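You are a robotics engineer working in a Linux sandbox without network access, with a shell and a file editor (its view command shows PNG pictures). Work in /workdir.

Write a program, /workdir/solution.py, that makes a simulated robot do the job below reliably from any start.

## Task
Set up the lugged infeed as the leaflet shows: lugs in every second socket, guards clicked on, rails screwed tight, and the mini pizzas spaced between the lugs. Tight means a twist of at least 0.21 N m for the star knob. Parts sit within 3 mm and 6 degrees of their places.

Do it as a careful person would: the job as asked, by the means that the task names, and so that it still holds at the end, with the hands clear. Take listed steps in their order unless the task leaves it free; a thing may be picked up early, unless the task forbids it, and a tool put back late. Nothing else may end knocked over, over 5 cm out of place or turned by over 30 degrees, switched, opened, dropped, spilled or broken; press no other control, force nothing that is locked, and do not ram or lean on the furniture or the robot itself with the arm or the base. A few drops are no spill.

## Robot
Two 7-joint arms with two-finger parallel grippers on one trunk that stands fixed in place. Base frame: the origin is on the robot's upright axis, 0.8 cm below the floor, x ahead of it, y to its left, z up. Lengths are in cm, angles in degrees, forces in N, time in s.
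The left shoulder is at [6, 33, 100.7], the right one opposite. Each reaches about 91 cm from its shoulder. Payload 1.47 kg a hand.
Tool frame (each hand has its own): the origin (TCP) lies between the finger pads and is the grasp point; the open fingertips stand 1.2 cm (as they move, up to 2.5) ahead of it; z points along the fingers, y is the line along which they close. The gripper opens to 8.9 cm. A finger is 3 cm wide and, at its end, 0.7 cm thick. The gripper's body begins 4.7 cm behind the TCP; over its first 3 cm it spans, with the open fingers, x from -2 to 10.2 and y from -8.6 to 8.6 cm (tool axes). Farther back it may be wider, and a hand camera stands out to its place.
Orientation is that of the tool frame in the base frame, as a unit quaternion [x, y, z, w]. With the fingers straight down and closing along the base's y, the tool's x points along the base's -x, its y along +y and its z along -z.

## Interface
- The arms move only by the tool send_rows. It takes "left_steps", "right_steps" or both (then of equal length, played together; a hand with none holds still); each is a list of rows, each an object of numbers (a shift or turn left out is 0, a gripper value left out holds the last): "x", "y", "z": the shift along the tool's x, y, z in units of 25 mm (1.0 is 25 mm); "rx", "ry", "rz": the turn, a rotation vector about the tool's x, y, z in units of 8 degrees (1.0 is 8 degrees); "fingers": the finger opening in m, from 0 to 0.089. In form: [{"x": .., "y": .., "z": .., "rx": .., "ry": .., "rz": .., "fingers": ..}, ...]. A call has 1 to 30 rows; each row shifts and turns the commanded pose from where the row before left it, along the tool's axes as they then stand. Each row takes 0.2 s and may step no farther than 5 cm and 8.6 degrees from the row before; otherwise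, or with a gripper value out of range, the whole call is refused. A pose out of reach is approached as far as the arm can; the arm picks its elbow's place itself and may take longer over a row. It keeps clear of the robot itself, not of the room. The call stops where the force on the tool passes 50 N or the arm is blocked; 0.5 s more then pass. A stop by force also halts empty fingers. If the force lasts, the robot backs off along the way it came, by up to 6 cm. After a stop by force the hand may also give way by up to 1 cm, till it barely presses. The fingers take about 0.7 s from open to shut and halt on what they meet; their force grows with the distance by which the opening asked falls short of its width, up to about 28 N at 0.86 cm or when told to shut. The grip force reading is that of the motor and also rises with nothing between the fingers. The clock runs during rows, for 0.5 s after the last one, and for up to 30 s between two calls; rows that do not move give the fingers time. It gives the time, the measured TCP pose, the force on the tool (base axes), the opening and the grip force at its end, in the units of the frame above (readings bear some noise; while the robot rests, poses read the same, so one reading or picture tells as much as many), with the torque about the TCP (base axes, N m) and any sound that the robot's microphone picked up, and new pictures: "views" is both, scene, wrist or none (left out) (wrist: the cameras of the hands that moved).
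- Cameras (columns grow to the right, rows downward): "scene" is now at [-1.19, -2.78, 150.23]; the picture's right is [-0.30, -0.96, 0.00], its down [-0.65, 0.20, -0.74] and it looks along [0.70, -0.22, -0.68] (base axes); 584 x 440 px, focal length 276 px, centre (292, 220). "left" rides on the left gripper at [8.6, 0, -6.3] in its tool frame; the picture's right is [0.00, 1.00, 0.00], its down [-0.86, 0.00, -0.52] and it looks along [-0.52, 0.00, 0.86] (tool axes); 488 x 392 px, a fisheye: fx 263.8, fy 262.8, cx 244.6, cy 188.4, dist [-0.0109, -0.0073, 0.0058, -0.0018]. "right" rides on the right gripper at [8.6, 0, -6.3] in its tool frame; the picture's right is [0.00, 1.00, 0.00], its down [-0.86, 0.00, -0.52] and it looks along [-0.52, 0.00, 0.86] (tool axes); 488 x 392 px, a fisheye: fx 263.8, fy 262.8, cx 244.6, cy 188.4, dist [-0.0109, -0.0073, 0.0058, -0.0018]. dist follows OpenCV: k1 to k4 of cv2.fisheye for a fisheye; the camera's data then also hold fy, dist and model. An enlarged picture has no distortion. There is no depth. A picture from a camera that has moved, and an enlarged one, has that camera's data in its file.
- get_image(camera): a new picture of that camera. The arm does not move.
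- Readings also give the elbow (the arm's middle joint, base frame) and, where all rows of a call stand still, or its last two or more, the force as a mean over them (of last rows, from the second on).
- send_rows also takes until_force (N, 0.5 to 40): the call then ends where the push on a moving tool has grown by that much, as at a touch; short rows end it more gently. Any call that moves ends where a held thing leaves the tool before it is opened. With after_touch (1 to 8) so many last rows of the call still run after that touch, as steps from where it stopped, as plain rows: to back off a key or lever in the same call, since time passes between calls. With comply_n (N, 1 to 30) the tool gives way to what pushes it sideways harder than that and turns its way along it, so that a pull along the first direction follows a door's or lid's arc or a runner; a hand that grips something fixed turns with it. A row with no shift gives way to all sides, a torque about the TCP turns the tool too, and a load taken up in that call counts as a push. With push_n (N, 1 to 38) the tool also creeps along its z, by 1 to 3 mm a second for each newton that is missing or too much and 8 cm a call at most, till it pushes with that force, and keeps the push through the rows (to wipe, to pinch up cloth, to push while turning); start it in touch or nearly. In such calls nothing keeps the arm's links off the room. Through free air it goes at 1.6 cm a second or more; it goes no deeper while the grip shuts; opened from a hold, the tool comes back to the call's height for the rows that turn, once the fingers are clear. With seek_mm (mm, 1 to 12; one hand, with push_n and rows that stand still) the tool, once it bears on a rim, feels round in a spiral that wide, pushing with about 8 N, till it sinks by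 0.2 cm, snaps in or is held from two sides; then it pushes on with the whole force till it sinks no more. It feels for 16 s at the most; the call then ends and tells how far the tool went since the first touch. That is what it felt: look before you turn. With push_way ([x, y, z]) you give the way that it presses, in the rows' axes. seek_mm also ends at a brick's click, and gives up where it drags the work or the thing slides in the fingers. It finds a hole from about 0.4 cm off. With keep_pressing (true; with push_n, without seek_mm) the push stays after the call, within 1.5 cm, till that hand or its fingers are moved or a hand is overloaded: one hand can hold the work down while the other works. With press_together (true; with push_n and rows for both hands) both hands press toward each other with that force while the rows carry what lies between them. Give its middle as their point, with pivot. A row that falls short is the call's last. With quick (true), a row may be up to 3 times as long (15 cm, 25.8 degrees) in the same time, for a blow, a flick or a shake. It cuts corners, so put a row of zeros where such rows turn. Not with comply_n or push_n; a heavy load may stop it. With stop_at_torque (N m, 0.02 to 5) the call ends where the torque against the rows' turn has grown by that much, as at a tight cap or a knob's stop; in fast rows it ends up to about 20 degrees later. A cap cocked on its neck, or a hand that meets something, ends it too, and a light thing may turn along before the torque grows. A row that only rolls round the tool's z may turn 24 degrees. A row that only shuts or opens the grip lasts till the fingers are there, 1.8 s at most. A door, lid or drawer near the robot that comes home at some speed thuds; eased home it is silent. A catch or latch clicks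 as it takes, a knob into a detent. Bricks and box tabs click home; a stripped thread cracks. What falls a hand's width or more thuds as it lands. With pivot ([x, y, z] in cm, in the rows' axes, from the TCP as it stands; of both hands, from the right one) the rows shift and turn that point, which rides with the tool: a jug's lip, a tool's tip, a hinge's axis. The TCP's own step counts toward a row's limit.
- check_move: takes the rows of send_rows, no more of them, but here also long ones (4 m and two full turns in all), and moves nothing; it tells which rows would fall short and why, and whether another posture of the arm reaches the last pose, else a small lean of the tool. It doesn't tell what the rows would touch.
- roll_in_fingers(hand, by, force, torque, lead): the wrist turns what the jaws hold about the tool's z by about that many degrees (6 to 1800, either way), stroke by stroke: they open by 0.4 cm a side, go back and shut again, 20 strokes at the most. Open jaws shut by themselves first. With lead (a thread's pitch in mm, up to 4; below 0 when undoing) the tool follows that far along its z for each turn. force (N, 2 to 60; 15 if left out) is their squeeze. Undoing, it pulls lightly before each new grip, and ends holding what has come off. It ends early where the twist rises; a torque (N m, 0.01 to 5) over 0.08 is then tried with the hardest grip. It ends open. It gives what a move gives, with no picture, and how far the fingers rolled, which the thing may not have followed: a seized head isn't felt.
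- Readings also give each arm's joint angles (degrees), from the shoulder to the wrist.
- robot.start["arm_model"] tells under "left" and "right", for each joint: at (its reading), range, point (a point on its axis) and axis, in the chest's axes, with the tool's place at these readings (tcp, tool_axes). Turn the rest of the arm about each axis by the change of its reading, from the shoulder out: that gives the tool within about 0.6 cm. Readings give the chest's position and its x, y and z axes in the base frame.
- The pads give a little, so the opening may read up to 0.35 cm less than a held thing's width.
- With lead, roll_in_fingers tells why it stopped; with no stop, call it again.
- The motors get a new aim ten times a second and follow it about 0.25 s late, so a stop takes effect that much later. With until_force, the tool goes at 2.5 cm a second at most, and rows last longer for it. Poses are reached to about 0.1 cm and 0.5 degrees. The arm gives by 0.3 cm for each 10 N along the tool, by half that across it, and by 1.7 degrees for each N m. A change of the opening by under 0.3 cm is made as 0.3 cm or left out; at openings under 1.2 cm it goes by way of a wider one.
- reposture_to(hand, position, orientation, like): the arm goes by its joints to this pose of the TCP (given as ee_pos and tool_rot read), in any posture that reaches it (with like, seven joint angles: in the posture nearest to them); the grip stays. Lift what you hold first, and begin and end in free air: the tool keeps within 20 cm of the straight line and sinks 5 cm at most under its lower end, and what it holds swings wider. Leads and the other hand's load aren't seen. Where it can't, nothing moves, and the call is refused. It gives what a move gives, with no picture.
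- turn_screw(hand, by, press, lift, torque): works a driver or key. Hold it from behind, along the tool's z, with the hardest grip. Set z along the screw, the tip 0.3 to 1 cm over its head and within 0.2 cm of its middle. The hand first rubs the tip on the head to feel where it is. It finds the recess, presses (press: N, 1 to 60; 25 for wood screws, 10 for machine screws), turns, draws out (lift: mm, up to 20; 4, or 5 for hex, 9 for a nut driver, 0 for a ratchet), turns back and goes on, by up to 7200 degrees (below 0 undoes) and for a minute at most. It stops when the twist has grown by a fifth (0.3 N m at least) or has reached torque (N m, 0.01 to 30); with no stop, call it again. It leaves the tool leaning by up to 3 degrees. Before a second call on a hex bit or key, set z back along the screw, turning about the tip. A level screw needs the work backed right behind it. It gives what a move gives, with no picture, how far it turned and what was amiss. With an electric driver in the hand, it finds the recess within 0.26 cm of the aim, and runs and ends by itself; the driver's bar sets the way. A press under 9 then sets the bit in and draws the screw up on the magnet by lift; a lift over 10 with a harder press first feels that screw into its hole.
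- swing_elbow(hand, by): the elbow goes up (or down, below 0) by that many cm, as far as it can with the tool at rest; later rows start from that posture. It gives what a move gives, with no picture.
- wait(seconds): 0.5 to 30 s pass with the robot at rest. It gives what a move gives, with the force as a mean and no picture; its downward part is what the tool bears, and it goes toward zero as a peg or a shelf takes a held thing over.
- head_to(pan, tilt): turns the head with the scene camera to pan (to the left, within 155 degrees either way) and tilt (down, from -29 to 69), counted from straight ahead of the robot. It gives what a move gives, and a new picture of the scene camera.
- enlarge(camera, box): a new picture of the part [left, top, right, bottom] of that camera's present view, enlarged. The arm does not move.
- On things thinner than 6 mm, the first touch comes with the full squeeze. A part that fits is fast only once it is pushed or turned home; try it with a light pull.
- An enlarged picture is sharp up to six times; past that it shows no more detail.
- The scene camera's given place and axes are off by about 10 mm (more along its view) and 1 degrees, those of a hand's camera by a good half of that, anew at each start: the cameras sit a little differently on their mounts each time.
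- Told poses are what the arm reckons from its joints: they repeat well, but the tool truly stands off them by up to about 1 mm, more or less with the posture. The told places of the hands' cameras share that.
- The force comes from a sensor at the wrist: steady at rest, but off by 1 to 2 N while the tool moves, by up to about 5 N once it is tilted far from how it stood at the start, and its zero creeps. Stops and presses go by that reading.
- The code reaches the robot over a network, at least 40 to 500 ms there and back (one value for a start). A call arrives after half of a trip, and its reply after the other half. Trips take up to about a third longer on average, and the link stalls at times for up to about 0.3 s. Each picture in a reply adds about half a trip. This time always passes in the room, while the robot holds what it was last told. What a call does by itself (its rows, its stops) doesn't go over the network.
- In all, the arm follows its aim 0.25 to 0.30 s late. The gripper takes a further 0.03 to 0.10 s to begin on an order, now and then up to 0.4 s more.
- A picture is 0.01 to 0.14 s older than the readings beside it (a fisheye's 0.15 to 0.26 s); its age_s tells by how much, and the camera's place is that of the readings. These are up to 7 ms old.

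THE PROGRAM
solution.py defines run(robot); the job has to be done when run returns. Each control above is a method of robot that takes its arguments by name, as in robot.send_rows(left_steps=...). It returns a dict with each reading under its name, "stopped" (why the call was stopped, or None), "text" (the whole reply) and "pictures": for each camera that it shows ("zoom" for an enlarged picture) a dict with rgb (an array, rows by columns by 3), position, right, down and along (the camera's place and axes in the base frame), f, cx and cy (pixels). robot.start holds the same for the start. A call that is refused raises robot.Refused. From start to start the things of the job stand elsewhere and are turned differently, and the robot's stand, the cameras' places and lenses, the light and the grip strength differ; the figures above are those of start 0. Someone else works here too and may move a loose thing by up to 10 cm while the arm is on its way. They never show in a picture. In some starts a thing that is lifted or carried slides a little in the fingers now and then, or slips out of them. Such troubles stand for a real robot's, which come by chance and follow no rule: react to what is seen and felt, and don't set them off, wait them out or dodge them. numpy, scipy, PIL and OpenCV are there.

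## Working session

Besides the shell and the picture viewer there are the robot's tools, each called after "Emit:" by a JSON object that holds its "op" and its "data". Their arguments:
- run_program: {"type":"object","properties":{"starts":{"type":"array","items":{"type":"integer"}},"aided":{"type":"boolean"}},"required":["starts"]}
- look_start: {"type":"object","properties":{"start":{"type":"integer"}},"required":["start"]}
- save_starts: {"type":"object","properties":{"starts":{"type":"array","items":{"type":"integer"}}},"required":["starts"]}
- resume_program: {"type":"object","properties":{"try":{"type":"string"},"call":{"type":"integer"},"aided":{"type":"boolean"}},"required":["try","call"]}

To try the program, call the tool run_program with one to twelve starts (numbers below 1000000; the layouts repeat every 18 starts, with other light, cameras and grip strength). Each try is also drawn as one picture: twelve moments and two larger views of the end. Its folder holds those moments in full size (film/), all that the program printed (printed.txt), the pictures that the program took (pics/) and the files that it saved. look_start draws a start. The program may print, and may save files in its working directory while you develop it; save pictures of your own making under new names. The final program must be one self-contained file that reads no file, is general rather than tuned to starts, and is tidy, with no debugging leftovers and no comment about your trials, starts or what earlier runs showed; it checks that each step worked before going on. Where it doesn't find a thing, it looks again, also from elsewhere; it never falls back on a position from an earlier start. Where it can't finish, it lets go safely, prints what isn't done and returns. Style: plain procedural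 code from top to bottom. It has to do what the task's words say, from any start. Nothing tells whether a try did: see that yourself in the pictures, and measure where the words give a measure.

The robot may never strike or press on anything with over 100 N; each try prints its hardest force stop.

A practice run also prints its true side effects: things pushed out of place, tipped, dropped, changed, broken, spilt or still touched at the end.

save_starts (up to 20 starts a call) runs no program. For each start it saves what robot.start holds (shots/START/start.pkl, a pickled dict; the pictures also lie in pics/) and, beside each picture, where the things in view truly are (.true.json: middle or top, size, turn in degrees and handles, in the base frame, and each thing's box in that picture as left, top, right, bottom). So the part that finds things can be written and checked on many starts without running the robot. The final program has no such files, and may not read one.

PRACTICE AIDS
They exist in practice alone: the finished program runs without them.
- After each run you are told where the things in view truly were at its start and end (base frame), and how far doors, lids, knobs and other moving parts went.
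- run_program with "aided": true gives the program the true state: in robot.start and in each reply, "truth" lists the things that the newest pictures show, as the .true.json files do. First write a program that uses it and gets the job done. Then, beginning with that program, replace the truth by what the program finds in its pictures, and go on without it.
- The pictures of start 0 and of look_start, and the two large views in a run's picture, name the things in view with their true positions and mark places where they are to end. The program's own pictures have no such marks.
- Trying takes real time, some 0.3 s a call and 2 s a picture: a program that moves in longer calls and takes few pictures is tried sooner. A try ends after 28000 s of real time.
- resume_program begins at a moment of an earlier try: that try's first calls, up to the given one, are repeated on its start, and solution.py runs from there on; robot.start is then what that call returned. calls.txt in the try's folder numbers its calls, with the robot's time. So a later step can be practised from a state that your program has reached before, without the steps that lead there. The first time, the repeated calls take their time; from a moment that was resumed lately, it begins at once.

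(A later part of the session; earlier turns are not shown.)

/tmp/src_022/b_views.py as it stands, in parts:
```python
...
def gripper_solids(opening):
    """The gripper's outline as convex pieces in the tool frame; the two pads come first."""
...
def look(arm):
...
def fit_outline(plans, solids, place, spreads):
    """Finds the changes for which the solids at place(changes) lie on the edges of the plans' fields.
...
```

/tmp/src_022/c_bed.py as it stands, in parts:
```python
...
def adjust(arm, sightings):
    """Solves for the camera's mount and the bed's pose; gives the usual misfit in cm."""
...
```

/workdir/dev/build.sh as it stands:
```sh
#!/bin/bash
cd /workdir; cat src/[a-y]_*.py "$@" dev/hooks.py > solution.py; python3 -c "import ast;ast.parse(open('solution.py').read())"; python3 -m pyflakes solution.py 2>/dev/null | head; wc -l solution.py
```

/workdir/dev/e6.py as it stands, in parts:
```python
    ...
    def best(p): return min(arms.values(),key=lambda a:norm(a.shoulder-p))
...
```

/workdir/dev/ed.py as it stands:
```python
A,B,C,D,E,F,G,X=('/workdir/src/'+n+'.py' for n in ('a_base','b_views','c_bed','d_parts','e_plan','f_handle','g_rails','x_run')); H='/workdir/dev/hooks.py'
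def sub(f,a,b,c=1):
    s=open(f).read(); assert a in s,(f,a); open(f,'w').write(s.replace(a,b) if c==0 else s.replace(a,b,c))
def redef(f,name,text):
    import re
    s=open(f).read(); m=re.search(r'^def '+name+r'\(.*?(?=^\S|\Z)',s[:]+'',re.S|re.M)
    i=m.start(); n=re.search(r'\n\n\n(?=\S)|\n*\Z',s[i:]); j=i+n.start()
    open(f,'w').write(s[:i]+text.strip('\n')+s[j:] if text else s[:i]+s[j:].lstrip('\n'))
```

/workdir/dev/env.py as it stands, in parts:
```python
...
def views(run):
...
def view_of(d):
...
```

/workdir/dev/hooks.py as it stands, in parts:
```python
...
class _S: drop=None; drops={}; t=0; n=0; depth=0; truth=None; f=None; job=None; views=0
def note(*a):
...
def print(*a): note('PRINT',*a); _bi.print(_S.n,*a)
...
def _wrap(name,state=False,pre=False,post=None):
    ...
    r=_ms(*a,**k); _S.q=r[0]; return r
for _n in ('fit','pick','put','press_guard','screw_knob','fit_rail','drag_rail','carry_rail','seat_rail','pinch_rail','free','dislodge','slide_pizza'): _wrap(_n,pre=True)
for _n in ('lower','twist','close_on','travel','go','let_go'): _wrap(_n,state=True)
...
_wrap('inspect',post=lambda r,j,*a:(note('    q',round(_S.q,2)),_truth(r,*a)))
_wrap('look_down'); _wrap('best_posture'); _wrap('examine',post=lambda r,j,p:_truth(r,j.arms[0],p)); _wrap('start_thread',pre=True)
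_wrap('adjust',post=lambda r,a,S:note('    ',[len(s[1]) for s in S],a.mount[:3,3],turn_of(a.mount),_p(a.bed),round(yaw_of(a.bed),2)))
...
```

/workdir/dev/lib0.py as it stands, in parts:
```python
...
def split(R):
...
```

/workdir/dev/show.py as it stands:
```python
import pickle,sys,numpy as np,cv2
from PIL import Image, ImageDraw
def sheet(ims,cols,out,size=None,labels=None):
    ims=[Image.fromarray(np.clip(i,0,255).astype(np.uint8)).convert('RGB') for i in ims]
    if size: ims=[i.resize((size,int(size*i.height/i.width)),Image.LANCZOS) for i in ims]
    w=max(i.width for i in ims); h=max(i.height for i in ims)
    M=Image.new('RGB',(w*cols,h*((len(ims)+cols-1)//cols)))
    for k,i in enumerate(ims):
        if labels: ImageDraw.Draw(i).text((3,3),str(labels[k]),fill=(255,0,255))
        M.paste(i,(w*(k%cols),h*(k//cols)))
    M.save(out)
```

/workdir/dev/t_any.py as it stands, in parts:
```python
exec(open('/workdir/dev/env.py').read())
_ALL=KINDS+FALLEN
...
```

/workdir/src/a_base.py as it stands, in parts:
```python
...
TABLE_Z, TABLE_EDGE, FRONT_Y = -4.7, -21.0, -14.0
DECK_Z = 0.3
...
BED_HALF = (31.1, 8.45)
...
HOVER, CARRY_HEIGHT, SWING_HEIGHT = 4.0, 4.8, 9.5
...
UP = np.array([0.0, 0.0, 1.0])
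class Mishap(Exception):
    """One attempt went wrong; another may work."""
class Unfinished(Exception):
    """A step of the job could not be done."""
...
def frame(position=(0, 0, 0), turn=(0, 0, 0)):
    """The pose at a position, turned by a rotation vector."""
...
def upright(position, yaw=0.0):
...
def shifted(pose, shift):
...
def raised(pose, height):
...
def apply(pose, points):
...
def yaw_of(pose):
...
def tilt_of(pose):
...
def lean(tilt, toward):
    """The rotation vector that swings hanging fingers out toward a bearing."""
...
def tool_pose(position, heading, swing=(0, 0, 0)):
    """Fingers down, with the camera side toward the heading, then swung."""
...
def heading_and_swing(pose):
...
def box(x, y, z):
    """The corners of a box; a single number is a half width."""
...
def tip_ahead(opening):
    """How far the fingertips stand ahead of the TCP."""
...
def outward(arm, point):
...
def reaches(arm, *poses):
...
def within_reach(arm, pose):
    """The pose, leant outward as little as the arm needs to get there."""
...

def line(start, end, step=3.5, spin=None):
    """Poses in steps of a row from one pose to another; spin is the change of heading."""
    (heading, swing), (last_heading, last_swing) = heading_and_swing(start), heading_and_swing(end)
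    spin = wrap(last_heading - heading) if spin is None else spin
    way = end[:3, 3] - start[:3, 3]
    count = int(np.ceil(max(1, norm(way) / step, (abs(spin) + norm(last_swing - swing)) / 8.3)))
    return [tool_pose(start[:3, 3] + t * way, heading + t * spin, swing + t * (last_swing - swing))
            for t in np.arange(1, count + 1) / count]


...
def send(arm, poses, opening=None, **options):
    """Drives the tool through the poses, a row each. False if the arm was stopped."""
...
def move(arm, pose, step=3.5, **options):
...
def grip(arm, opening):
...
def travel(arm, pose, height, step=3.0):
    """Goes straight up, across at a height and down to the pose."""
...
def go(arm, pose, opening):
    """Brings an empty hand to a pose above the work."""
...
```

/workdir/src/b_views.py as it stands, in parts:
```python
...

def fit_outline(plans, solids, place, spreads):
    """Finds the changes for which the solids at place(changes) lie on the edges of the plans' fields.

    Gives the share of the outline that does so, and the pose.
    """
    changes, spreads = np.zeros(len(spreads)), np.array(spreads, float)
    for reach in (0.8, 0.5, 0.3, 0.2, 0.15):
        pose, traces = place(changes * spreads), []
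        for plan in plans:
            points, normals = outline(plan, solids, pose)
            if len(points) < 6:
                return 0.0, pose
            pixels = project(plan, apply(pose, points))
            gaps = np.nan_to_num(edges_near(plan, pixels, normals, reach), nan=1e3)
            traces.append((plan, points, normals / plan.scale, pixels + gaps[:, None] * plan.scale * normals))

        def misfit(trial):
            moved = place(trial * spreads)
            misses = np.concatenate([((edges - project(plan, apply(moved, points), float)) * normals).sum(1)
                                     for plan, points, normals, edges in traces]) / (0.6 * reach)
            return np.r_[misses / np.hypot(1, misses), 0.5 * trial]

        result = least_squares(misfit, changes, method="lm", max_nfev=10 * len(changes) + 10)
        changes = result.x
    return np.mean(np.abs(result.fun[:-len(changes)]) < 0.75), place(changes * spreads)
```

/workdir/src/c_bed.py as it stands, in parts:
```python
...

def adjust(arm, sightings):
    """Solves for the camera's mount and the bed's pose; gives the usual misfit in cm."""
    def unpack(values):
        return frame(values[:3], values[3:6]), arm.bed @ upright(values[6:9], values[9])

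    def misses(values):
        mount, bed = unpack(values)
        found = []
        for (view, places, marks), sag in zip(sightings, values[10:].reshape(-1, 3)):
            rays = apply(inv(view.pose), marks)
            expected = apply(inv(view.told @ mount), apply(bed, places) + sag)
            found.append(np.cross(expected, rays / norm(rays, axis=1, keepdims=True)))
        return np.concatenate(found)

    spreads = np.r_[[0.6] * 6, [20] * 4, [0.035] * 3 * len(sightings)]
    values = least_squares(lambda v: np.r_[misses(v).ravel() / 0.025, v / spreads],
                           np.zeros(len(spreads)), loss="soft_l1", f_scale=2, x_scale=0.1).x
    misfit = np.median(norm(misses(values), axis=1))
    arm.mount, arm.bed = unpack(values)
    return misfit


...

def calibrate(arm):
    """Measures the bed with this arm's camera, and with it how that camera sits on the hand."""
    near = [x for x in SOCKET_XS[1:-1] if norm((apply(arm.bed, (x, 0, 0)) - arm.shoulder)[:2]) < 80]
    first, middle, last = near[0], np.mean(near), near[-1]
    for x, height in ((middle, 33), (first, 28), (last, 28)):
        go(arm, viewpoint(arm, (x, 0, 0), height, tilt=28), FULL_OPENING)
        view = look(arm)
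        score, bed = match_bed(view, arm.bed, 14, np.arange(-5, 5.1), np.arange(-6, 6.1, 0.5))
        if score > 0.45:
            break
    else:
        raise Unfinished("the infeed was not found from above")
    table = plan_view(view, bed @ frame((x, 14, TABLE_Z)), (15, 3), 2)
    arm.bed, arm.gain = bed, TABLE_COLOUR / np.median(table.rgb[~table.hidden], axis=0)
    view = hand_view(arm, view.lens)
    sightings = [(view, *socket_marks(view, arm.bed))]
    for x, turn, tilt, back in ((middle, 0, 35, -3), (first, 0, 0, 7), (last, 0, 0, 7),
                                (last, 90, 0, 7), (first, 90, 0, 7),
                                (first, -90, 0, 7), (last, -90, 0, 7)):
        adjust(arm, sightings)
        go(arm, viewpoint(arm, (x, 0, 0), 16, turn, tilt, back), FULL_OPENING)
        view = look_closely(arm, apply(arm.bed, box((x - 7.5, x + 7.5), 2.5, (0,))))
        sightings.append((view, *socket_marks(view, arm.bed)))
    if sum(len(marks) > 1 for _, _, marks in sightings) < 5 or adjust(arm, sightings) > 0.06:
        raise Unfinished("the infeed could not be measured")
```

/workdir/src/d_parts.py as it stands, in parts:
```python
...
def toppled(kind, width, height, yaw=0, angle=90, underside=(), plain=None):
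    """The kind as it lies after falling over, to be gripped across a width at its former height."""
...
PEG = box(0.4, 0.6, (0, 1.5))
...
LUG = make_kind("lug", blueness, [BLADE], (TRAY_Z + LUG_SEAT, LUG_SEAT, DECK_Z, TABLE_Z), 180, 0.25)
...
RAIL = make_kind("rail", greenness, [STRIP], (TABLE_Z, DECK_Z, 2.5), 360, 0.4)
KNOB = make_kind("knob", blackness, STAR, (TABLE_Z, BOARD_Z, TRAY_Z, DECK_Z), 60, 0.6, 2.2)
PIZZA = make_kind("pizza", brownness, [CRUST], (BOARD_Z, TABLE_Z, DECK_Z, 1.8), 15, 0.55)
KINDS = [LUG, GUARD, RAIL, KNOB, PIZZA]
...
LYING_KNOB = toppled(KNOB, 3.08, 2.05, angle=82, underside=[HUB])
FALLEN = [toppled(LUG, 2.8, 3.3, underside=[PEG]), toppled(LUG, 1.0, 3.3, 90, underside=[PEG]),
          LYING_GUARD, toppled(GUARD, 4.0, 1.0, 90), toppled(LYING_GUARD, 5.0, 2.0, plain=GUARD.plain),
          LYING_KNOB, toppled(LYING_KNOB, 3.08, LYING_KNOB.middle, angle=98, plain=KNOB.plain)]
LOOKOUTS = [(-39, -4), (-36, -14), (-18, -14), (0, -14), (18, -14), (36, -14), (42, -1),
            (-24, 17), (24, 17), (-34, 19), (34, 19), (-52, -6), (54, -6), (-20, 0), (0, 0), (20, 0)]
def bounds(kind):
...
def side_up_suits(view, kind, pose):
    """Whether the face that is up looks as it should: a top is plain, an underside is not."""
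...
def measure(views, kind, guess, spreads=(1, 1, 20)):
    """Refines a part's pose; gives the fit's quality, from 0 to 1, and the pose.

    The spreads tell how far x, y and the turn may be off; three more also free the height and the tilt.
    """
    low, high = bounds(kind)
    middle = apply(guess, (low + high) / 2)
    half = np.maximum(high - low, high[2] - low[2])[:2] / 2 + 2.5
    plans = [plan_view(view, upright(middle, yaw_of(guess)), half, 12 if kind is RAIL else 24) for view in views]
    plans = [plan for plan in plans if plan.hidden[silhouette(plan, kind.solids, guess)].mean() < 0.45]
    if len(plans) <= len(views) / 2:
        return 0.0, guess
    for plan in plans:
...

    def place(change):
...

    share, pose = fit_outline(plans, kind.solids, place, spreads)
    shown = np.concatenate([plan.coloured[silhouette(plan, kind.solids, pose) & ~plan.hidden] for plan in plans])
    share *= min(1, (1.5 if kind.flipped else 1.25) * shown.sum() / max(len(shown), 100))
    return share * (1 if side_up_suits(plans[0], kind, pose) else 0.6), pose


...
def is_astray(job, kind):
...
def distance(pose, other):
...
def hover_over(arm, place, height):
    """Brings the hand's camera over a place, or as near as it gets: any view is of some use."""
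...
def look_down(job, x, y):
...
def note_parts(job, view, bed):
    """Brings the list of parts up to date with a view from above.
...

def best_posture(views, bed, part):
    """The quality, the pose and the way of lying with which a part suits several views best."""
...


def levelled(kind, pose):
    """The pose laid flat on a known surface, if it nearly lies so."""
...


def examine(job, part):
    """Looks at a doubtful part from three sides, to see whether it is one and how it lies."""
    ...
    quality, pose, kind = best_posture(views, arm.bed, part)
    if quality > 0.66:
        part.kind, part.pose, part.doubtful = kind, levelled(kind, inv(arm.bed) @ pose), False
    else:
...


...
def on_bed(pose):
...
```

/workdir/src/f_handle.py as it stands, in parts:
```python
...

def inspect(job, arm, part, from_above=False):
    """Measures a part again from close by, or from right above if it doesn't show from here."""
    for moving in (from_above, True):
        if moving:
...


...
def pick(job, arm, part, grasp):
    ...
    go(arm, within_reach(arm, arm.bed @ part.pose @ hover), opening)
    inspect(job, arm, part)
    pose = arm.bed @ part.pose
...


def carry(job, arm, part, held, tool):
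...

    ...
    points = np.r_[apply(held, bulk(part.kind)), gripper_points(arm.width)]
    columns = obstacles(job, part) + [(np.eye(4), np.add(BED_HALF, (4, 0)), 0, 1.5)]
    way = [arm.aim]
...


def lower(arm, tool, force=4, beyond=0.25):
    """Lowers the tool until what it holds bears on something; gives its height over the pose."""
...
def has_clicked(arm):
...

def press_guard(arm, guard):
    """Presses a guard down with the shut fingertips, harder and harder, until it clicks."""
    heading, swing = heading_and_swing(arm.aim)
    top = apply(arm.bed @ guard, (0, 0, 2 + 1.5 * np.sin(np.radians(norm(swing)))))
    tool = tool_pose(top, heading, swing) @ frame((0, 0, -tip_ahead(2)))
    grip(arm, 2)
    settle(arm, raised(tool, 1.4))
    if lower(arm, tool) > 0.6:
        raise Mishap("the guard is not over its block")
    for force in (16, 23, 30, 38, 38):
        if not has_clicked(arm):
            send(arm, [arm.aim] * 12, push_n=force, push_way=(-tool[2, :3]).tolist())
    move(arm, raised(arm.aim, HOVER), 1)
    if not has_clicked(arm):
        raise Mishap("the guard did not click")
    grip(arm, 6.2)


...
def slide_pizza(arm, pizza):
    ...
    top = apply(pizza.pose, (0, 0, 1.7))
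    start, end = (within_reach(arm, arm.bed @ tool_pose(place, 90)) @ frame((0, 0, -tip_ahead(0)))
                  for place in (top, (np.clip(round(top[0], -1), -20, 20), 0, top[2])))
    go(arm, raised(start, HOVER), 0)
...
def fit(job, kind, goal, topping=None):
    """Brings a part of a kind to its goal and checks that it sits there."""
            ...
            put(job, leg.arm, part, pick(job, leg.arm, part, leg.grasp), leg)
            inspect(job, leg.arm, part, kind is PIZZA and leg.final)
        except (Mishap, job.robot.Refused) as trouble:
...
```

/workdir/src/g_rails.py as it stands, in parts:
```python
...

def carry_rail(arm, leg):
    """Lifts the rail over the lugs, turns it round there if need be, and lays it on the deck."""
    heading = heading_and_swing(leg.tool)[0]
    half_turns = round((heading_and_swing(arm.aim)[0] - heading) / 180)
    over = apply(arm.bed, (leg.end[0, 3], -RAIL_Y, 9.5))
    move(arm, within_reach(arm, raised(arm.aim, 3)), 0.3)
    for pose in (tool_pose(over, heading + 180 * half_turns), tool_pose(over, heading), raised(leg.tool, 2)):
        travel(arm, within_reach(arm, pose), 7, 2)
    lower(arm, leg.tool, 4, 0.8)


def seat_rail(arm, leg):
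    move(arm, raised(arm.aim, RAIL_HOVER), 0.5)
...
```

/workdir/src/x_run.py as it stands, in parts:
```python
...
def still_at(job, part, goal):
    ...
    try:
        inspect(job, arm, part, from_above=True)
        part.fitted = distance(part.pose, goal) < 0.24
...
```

View /workdir/dev/o.png

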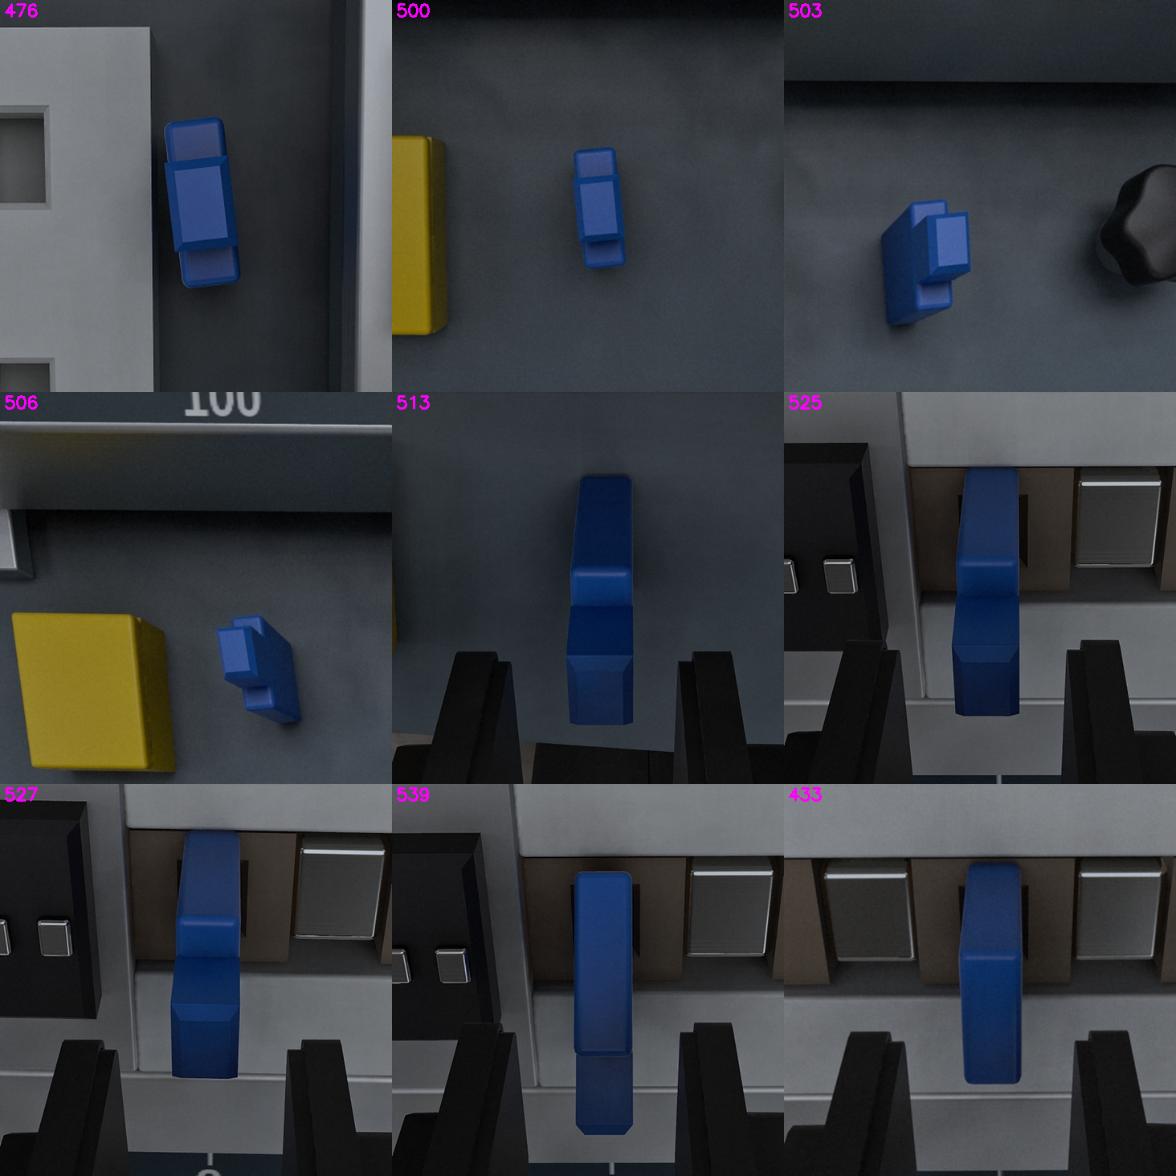

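```bash
cd /workdir && for r in $(cd runs; ls | grep -v "^025\|^026"); do [ -f runs/$r/log.txt ] && ! grep -q FORCED runs/$r/log.txt && python3 - $r <<'P'
import sys,re
r=sys.argv[1]; k=None; out=[]; picks=0; last=None
for l in open(f'/workdir/runs/{r}/log.txt'):
    if '> fit' in l: k=re.search(r'(lug|guard|rail|knob|pizza)',l); k=k and k[1]
    if '> pick' in l or '> pinch_rail' in l: picks+=1
    if 'PRINT' in l and ('not in the fingers' in l or 'slipped' in l or 'lost' in l): out.append(f'{k}@{picks}')
print(r,k,picks,*out,end=' | ')
P
done
```

```text
014_start0 pizza 16 | 014_start1 pizza 18 | 014_start17 pizza 14 | 014_start5 pizza 14 | 015_start13 guard 17 | 015_start2 lug 7 lug@3 | 015_start3 rail 16 rail@13 rail@14 rail@15 rail@16 | 015_start7 pizza 24 | 016_start7 None 0 | 017_start7 None 0 | 018_start11 knob 37 knob@16 knob@20 knob@23 | 018_start13 pizza 24 | 018_start2 knob 22 knob@22 | 018_start3 pizza 22 | 018_start6 knob 21 | 018_start9 rail 17 rail@12 | 019_start18 None 0 | 019_start19 None 0 | 019_start22 None 0 | 019_start26 None 0 | 019_start28 None 0 | 019_start30 None 0 | 019_start33 None 0 | 019_start34 None 0 | 020_start11 None 0 | 021_start11 None 0 | 022_start11 lug 8 lug@8 | 022_start13 pizza 36 rail@12 | 022_start2 pizza 29 lug@6 | 022_start22 pizza 36 | 022_start6 knob 23 | 022_start9 pizza 33 | 023_start11 lug 8 lug@8 | 023_start13 lug 8 lug@3 | 023_start2 pizza 27 pizza@22 | 023_start22 pizza 28 | 023_start6 pizza 27 | 023_start9 pizza 29 lug@5 | 024_start11 lug 4 | 
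```

```bash
cd /workdir && for r in $(cd runs; ls -d 014* 023* 025* 018*); do echo -n "$r: "; grep -A12 "> fit_rail" runs/$r/log.txt | awk '/> fit_rail/{f=1} /now rail/&&f{printf "%s %s ",$4,$5; f=0}'; python3 dev/summ.py $r | grep "fit_rail" | grep -o "\[[dcs] [lr]" | tr -d '[ ' | tr '\n' ' ' | cut -c1-60; echo; done | grep rail
```

```text
018_start11: rail(22.03,18.21,-4.70 y5.4 rail(-23.43,19.70,-4.70 y-2.7 cr sr dl cl sr 
018_start13: rail(27.76,18.72,-4.70 y3.7 rail(-26.51,14.00,-4.70 y-176.6 dr cr sr dl cl sl 
018_start2: rail(21.14,20.38,-4.70 y-0.6 rail(-28.17,16.48,-4.70 y9.0 dr cr sr sl cl sl 
018_start3: rail(27.90,17.71,-4.70 y-6.6 rail(-24.19,18.99,-4.70 y5.7 cr sr dl cl sr 
018_start6: rail(23.69,18.03,-4.70 y-9.4 rail(-23.43,18.89,-4.70 y-0.8 dr cr sr dl cl sl 
018_start9: rail(28.46,18.20,-4.70 y-2.8 cr sr cr dl cl cl sr 
023_start2: rail(21.41,20.34,-4.70 y-0.9 rail(-28.29,16.41,-4.70 y9.0 dr cr sr cl sl 
023_start22: rail(25.79,19.65,-4.70 y4.4 rail(-25.76,21.47,-4.70 y-0.5 dr cr sr dl cl sr 
023_start6: rail(23.69,18.14,-4.70 y-9.4 rail(-23.41,18.81,-4.70 y-0.8 dr cr sr dl cl sl 
023_start9: rail(28.49,18.17,-4.70 y-2.8 rail(-22.75,17.12,-4.70 y-6.7 cr sr dl cl sr 
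025_start36: rail(20.79,18.75,-4.70 y-0.2 rail(-26.35,18.46,-4.70 y8.2 cr cr sr dl cl sr 
025_start37: rail(26.94,18.75,-4.70 y1.4 dr cr 
025_start39: rail(-24.10,19.00,-4.70 y5.5 dl cl cr sr 
025_start40: rail(-25.58,21.44,-4.70 y-0.4 dl cl dr cr sr 
025_start41: rail(-26.38,17.04,-4.70 y7.3 rail(26.24,16.79,-4.70 y-0.1 cl sl cr sl 
025_start43: rail(23.07,16.93,-4.70 y5.4 cr cr cr sr dl cl sr 
025_start44: rail(17.43,21.08,-4.70 y-2.5 dr cr cl cl cl sl cl 
025_start46: rail(-25.80,20.13,-4.70 y-0.6 rail(26.74,20.57,-4.70 y-3.7 dl cl cl sl dr cr sl 
```

```bash
cd /workdir && dev/S fit_rail 600 018_start9 022_start13 025_start36 025_start37 025_start39 025_start40 025_start43 025_start44 025_start46; ls runs/023_start22/ | grep -v job | head -20
```

```text
== 018_start9
342 fit_rail . 0,4: -0.12 [c right 0 c16.0 r16] -0.01 -0.07 [s right 0 c0.0 r0] <388 DROP> -0.04 [c right 0 c0.0 r0] -0.02 <422 the rail gone> -0.07 [d left -15.0 c28 r0] -0.11 [c left 0 c20.0 r20] <504 the arm was blocked; the commanded pose is no> <504 the arm was blocked; the commanded pose is no> -0.10 [c left 0 c10.0 r-10] 0.28 0.12 [s right 0 c6.4 r-2] 1.43 1.43 1.37 1.44 1.44 1.33 1.32 1.46 1.42 1.32 1.21 1.33 1.33 1.33 1.15 1.19 1.17 1.48 1.31 1.31 1.34 1.24 1.43 1.17 1.24 1.39 1.38 1.36 1.46 1.35 <657 the part did not go in.> q0.43
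== 022_start13
338 fit_rail . 0,4: -0.08 <352 DROP> L E0.98 -0.14 [d left 15.0 c40 r0] -0.11 [c left 0 c22.0 r-22] -0.07 -0.08 [s left 0 c10.4 r-6] 0.43 0.04
== 025_start36
728 fit_rail . 0,4: 0.01 [c right 0 c12.0 r12] <745 DROP> L E0.99 0.04 [c right 0 c4.0 r4] 0.04 0.05 <798 the force on the tool passed its limit at 50 > [s right 0 c0.0 r0] 0.07
== 025_start37
591 fit_rail . 0,4: -0.06 [d right -15.0 c16 r0] -0.13 [c right 0 c16.0 r16] <627 DROP> L E0.99 -0.08 <654 DROP> L E0.99 -0.10 <680 DROP> L E0.99 -0.06 <706 DROP> L E0.99 -0.07 <732 DROP> L E0.99 -0.10 <758 DROP> L E0.99 -0.07 <784 DROP> L E0.99 -0.07 <810 DROP> L E0.99 -0.08 <836 DROP> L E0.99 -0.09 <862 DROP> L E0.99 -0.09 <888 DROP> L <894 PRINT Stopped, since a rail could not be fitt>
== 025_start39
630 fit_rail . 0,4: -0.14 [d left -15.0 c24 r0] -0.24 [c left 0 c24.0 r24] thud, thud, thud, thud <668 DROP> L* E0.95 -0.70 [c right 0 c12.0 r12] 0.09 0.02 [s right 0 c0.0 r0] 0.13
771 fit_rail . 0,-4: L* <838 PRINT Stopped, since a rail was not found. No>
== 025_start40
549 fit_rail . 0,4: -0.10 [d left -15.0 c24 r0] -0.13 [c left 0 c16.0 r16] <587 DROP> L* E1.00 -0.03 [d right -15.0 c20 r0] -0.08 [c right 0 c14.0 r14] -0.02 -0.02 [s right 0 c0.0 r0] 0.10
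710 fit_rail . 0,-4: L* <766 PRINT Stopped, since a rail was not found. No>
== 025_start43
788 fit_rail . 0,4: L -0.06 [c right 0 c10.0 r10] <809 DROP> L E0.98 -0.07 [c right 0 c8.0 r-8] <839 DROP> L E0.97 -0.10 [c right 0 c14.0 r-14] -0.07 -0.03 [s right 0 c0.0 r0] 0.31
== 025_start44
401 fit_rail . 0,4: L -0.08 [d right 15.0 c16 r0] -0.13 [c right 0 c16.0 r16] <439 DROP> L* E0.98 -0.09 [c left 0 c16.0 r16] 1.13 0.78 <518 met> L E1.00 -0.02 [c left 0 c2.0 r-2] 1.33 0.81 <566 met> L E1.00 0.36 <593 met> L E1.00 0.36 <618 met> L E1.00 0.19 [c left 0 c2.0 r-2] 1.60 0.81 <667 met> L E0.99 -0.51 [s left 0 c1.6 r0] 1.19 1.20 1.19 1.21 1.20 1.20 1.22 1.19 1.18 1.22 1.20 1.21 1.19 1.20 1.19 1.20 1.19 1.16 1.15 1.21 1.19 1.20 1.19 1.13 1.14 1.13 1.14 1.16 1.12 1.11 1.12 1.15 1.14 1.12 1.14 1.13 1.14 1.13 1.15 1.11 <818 the part did not go in.> L E1.00 -0.60 [c left 0 c2.0 r-2] 0.06 
== 025_start46
791 fit_rail . 0,4: -0.09 [d left -15.0 c24 r0] -0.14 [c left 0 c16.0 r16] <827 DROP> L E0.97 -0.51 [c left 0 c18.0 r18] 0.09 -0.09 [s left 0 c0.8 r0] 0.04
calls.txt
film
film.png
log.txt
pics
printed.txt
solution.py
views.pkl
```

```bash
cd /workdir && for s in 39 40 44; do grep "look_down" runs/025_start$s/log.txt | awk '$1>430 {printf "%s(%d,%d) ",$1,$5,$6}' | cut -c1-500; echo; done
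```

```text
442(-27,-2) 554(-28,0) 593(-28,0) 676(-9,-3) 679(0,0) 685(-20,0) 688(-18,-14) 693(0,-14) 698(-24,17) 701(-36,-14) 704(-39,-4) 709(18,-14) 712(20,0) 774(0,0) 779(-20,0) 782(-18,-14) 787(0,-14) 792(-24,17) 795(-36,-14) 798(-39,-4) 803(18,-14) 806(20,0) 812(-34,19) 819(24,17) 824(-52,-6) 829(36,-14) 832(34,19) 835(42,-1) 838(54,-6) 

593(-25,13) 596(-24,17) 599(-34,19) 602(-20,0) 607(-39,-4) 610(-18,-14) 616(0,0) 621(-36,-14) 624(-52,-6) 629(0,-14) 632(20,0) 715(-24,17) 718(-34,19) 721(-20,0) 724(-39,-4) 727(-18,-14) 732(0,0) 737(-36,-14) 740(-52,-6) 745(0,-14) 748(20,0) 751(24,17) 754(18,-14) 757(34,19) 760(36,-14) 763(42,-1) 766(54,-6) 

445(11,0) 448(20,0) 451(0,0) 454(18,-14) 457(0,-14) 460(24,17) 463(36,-14) 466(34,19) 469(42,-1) 475(-20,0) 524(-10,4) 572(-9,5) 599(-9,5) 624(-9,5) 673(-9,4) 829(-10,4) 
```

```bash
cd /workdir && cat > dev/t_vv.py <<'P'
# t_vv.py run:call,call run:call ...
exec(open('/workdir/dev/env.py').read())
ims=[]
for a in sys.argv[1:]:
    run,ns=a.split(':'); V=views(run)
    for n in map(int,ns.split(',')):
        k=min(V,key=lambda k:abs(k-n)); v=view_of(V[k]); im=np.clip(v.rgb,0,255).astype(np.uint8).copy()
        im=cv2.resize(im,(round(im.shape[1]*392/im.shape[0]),392)); cv2.putText(im,f'{run[-2:]}:{k}',(5,20),0,.7,(255,0,255),2); ims.append(im)
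W=max(i.shape[1] for i in ims); ims=[np.pad(i,((0,0),(0,W-i.shape[1]),(0,0))) for i in ims]
while len(ims)%3: ims.append(ims[0]*0)
cv2.imwrite('/workdir/dev/o.png',np.vstack([np.hstack(ims[i:i+3]) for i in range(0,len(ims),3)])[...,::-1])
P
python3 dev/t_vv.py 025_start39:676,679,693 025_start40:593,596,602 025_start44:475,524,572
```

```text
(no output)
```

View /workdir/dev/o.png

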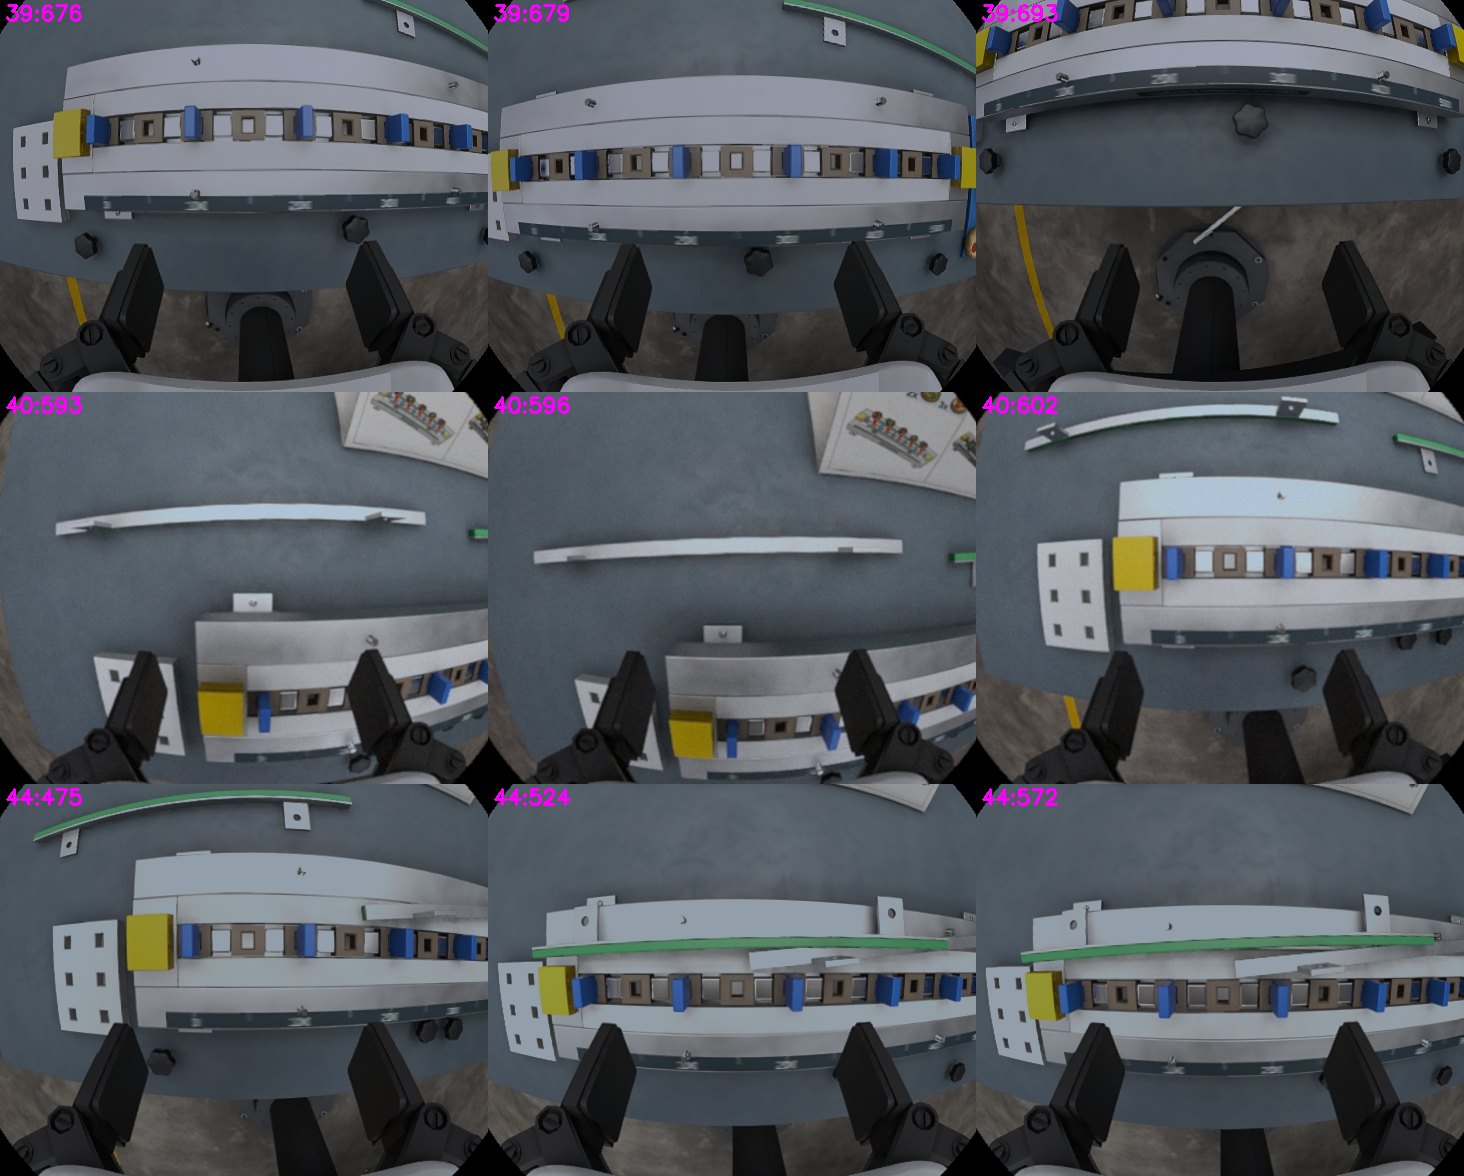

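```bash
cd /workdir && cp -r src /tmp/src_026 && cat > /tmp/e.py <<'P'
exec(open('/workdir/dev/ed.py').read())
# quick pure spins
sub(A,'''    count = int(np.ceil(max(1, norm(way) / step, (abs(spin) + norm(last_swing - swing)) / 8.3)))
''','''    turn_step = 8.3 if norm([way, swing, last_swing]) > 1e-6 else 23.9
    turn = abs(spin) + norm(last_swing - swing)
    count = int(np.ceil(max(1, norm(way) / step, turn / turn_step)))
''')
# looser outline for pizzas
sub(B,'def fit_outline(plans, solids, place, spreads):','def fit_outline(plans, solids, place, spreads, finest):')
sub(B,'for reach in (0.8, 0.5, 0.3, 0.2, 0.15):','for reach in np.maximum((0.8, 0.5, 0.3, 0.2, 0.15), finest):')
sub(D,'fit_outline(plans, kind.solids, place, spreads)','fit_outline(plans, kind.solids, place, spreads, 0.3 if kind is PIZZA else 0.15)')
sub(D,'''    share *= min(1, (1.5 if kind.flipped else 1.25) * shown.sum() / max(len(shown), 100))
    return share * (1 if side_up_suits(plans[0], kind, pose) else 0.6), pose
''','''    return share * min(1, (1.5 if kind.flipped else 1.25) * shown.sum() / max(len(shown), 100)), pose
''')
# touch
sub(C,'def adjust(arm, sightings):','def adjust(arm, sightings, height_spread=20):')
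sub(C,'[20] * 4, [0.035]','20, 20, height_spread, 20, [0.035]')
sub(C,'''def calibrate(arm):''','''def feel_deck(arm):
    """Corrects the bed's height by a light touch on its deck."""
    tool = fingertips_on(arm, apply(arm.bed, (7 * arm.side, -5.3, DECK_Z)), 2)
    go(arm, raised(tool, HOVER), 2)
    move(arm, raised(tool, 1.5))
    arm.bed = raised(arm.bed, lower(arm, tool, 3, 1.0))


def calibrate(arm):''')
sub(C,'''        raise Unfinished("the infeed could not be measured")''','''        raise Unfinished("the infeed could not be measured")
    feel_deck(arm)
    adjust(arm, sightings, 0.02)''')
sub(A,'''def line(start''','''def fingertips_on(arm, point, opening):
    """The most upright pose of the tool that has the lowest edges of the pads on a point."""
    tool = within_reach(arm, tool_pose(point + HOVER * UP, outward(arm, point)))
    corners = apply(tool, np.concatenate(gripper_solids(opening)[:2]))
    return shifted(tool, point - corners[corners[:, 2] < corners[:, 2].min() + 0.03].mean(0))


def line(start''')
redef(F,'press_guard','''
def press_guard(arm, guard):
    """Presses a guard down with the fingertips, harder and harder, until it clicks."""
    over, tool = arm.aim, fingertips_on(arm, apply(arm.bed @ guard, (0, 0, 2)), 2)
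    grip(arm, 2)
    travel(arm, raised(tool, 2), CARRY_HEIGHT)
    if lower(arm, tool) > 0.7:
        raise Mishap("the guard is not over its block")
    for force in (16, 23, 30, 38, 38):
        if not has_clicked(arm):
            send(arm, [arm.aim] * 12, push_n=force, push_way=(-tool[2, :3]).tolist())
    move(arm, raised(arm.aim, HOVER), 1)
    if not has_clicked(arm):
        raise Mishap("the guard did not click")
    grip(arm, 6.2)
'''.replace('over, tool = arm.aim, ','tool = '))
sub(F,'''    start, end = (within_reach(arm, arm.bed @ tool_pose(place, 90)) @ frame((0, 0, -tip_ahead(0)))
                  for place in (top, (np.clip(round(top[0], -1), -20, 20), 0, top[2])))''','''    start, end = (fingertips_on(arm, apply(arm.bed, place), 0)
                  for place in (top, (np.clip(round(top[0], -1), -20, 20), 0, top[2])))''')
sub(F,'''+ [(np.eye(4), np.add(BED_HALF, (4, 0)), 0, 1.5)]''','''+ [(np.eye(4), np.add(BED_HALF, (4, 0)), 0, 1.5)] * (part.kind is LUG)''')
sub(F,'''def inspect(job, arm, part, from_above=False):
    """Measures a part again from close by, or from right above if it doesn't show from here."""
    for moving in (from_above, True):''','''def inspect(job, arm, part):
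    """Measures a part again from close by, or from right above where it doesn't show well so."""
    for moving in (part.kind is PIZZA and on_bed(part.pose), True):''')
sub(F,'inspect(job, leg.arm, part, kind is PIZZA and leg.final)','inspect(job, leg.arm, part)')
sub(X,'inspect(job, arm, part, from_above=True)','inspect(job, arm, part)')
# postures
sub(D,'''FALLEN = [toppled(LUG, 2.8, 3.3, underside=[PEG]), toppled(LUG, 1.0, 3.3, 90, underside=[PEG]),
''','''LYING_LUG = toppled(LUG, 1.0, 3.3, 90, underside=[PEG])
FALLEN = [toppled(LUG, 2.8, 3.3, underside=[PEG]), LYING_LUG,
''')
sub(D,'''angle=98, plain=KNOB.plain)]''','''angle=98, plain=KNOB.plain),
          toppled(LYING_LUG, 1.0, LYING_LUG.middle)]
COUNTS = {"lug": 6, "guard": 2, "rail": 2, "knob": 4, "pizza": 5}''')
redef(D,'best_posture','''
def is_possible(kind, pose):
    """Whether a part at this pose keeps out of the table and of the bed's frame."""
    x, y, z = apply(pose, np.concatenate([*kind.solids, [(0, 0, 0)]])).T
    over_frame = (np.abs(x) < BED_HALF[0] - 0.5) & (np.abs(np.abs(y) - 5.5) < 2.5)
    return np.all(z > np.where(over_frame, DECK_Z, TABLE_Z) - 0.7)


def best_posture(views, bed, part):
    """The quality, the pose and the way of lying with which a part suits several views best."""
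    middle = apply(bed @ part.pose, np.mean(bounds(part.kind), axis=0))
    fits = [(*measure(views, part.kind, bed @ part.pose), part.kind)]
    for kind in KINDS + FALLEN:
        if kind.name == part.kind.name:
            turns = (0,) if kind is RAIL or kind is PIZZA else range(0, 180 if kind.flipped else kind.symmetry, 30)
            leans = [(0, 0, 0)] + [lean(25, way) for way in range(0, 360, 60) if kind is PIZZA]
            for turn, tilt, lift in product(turns, leans, (-1, 0, 1)):
                guess = frame(middle + lift * UP, tilt) @ upright((0, 0, 0), yaw_of(bed @ part.pose) + turn)
                guess = guess @ frame(-np.mean(bounds(kind), axis=0))
                fits.append((*measure(views, kind, guess, (1, 1, 20, 1, 20, 20)), kind))
    fits = [(quality * is_possible(kind, inv(bed) @ pose) * (1 if side_up_suits(views[0], kind, pose) else 0.6),
             inv(bed) @ pose, kind) for quality, pose, kind in fits]
    return max(fits, key=lambda fit: fit[0] - tilt_of(fit[1]) / 400)
''')
sub(D,'def examine(job, part):','def examine(job, part, least):')
sub(D,'if quality > 0.66:','if quality > least:')
sub(D,'levelled(kind, inv(arm.bed) @ pose)','levelled(kind, pose)')
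redef(D,'find','''
def sort_out(job, kind, least):
    """Examines the doubtful parts of a kind, the likeliest first; gives the parts that are sure."""
    while True:
        parts = [part for part in job.parts if part.kind.name == kind.name]
        sure = [part for part in parts if not part.doubtful]
        if len(sure) >= min(len(parts), COUNTS[kind.name]):
            job.parts = [part for part in job.parts if not part.doubtful]
            return sure
        examine(job, max(parts, key=lambda part: (part.doubtful, part.quality)), least)


def find(job, kind, goal, topping=None):
    """The loose part of a kind that suits a goal best; searches the table if some are missing.

    Parts on the bed are in the way and come first, those that no hand got at come last.
    """
    usual = {"lug": (-39, -4), "rail": goal[:2, 3], "pizza": (42, -1)}.get(kind.name, (goal[0, 3], -99))
    start = job.astray.pose[:2, 3] if is_astray(job, kind) else usual
    for least in (0.66, 0.6, 0.5):
        for looks, spot in enumerate(sorted(LOOKOUTS, key=lambda spot: norm(np.subtract(spot, start)))):
            parts = sort_out(job, kind, least)
            loose = [part for part in parts if part.topping == topping and not part.fitted]
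            if loose and (len(parts) >= COUNTS[kind.name] or not is_astray(job, kind) or looks > 3):
                return min(loose, key=lambda part: (part.stuck, not on_bed(part.pose), distance(part.pose, goal)))
            note_parts(job, *look_down(job, *spot))
        job.ghosts = []
        if not is_astray(job, kind):
            job.astray = SimpleNamespace(kind=kind, pose=goal)
    raise Unfinished(f"a {kind.name} was not found")
''')
# rails
redef(G,'carry_rail','''
def carry_rail(arm, leg):
    """Lifts the rail just over the lugs, turns it round there if need be, and lays it on the deck."""
    heading = heading_and_swing(leg.tool)[0]
    half_turns = round((heading_and_swing(arm.aim)[0] - heading) / 180)
    places = apply(arm.bed, box((leg.end[0, 3],), (2, 0, -2, -4), (7.3,)))
    over = next((place for place in places if half_turns and reaches(arm, tool_pose(place, 0))), places[-1])
    move(arm, within_reach(arm, raised(arm.aim, 3)), 0.3)
    for pose in (tool_pose(over, heading + 180 * half_turns), tool_pose(over, heading), raised(leg.tool, 2)):
        travel(arm, within_reach(arm, pose), CARRY_HEIGHT, 2)
    lower(arm, leg.tool, 4, 0.8)
''')
sub(H,"_wrap('look_down');","_wrap('feel_deck',pre=True); _wrap('look_down');")
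P
python3 /tmp/e.py; cat > /tmp/x.py <<'P'


def fit_lugs(job):
    for arm in job.arms:
        hover_over(arm,(20*arm.side,-8,0),25); look(arm)
        for t in _S.truth: note('TRUE',arm.name,t['name'],apply(inv(arm.bed),t['centre']))
    raise Unfinished('x')
P
dev/build.sh /tmp/x.py
```

```text
1890 solution.py
```

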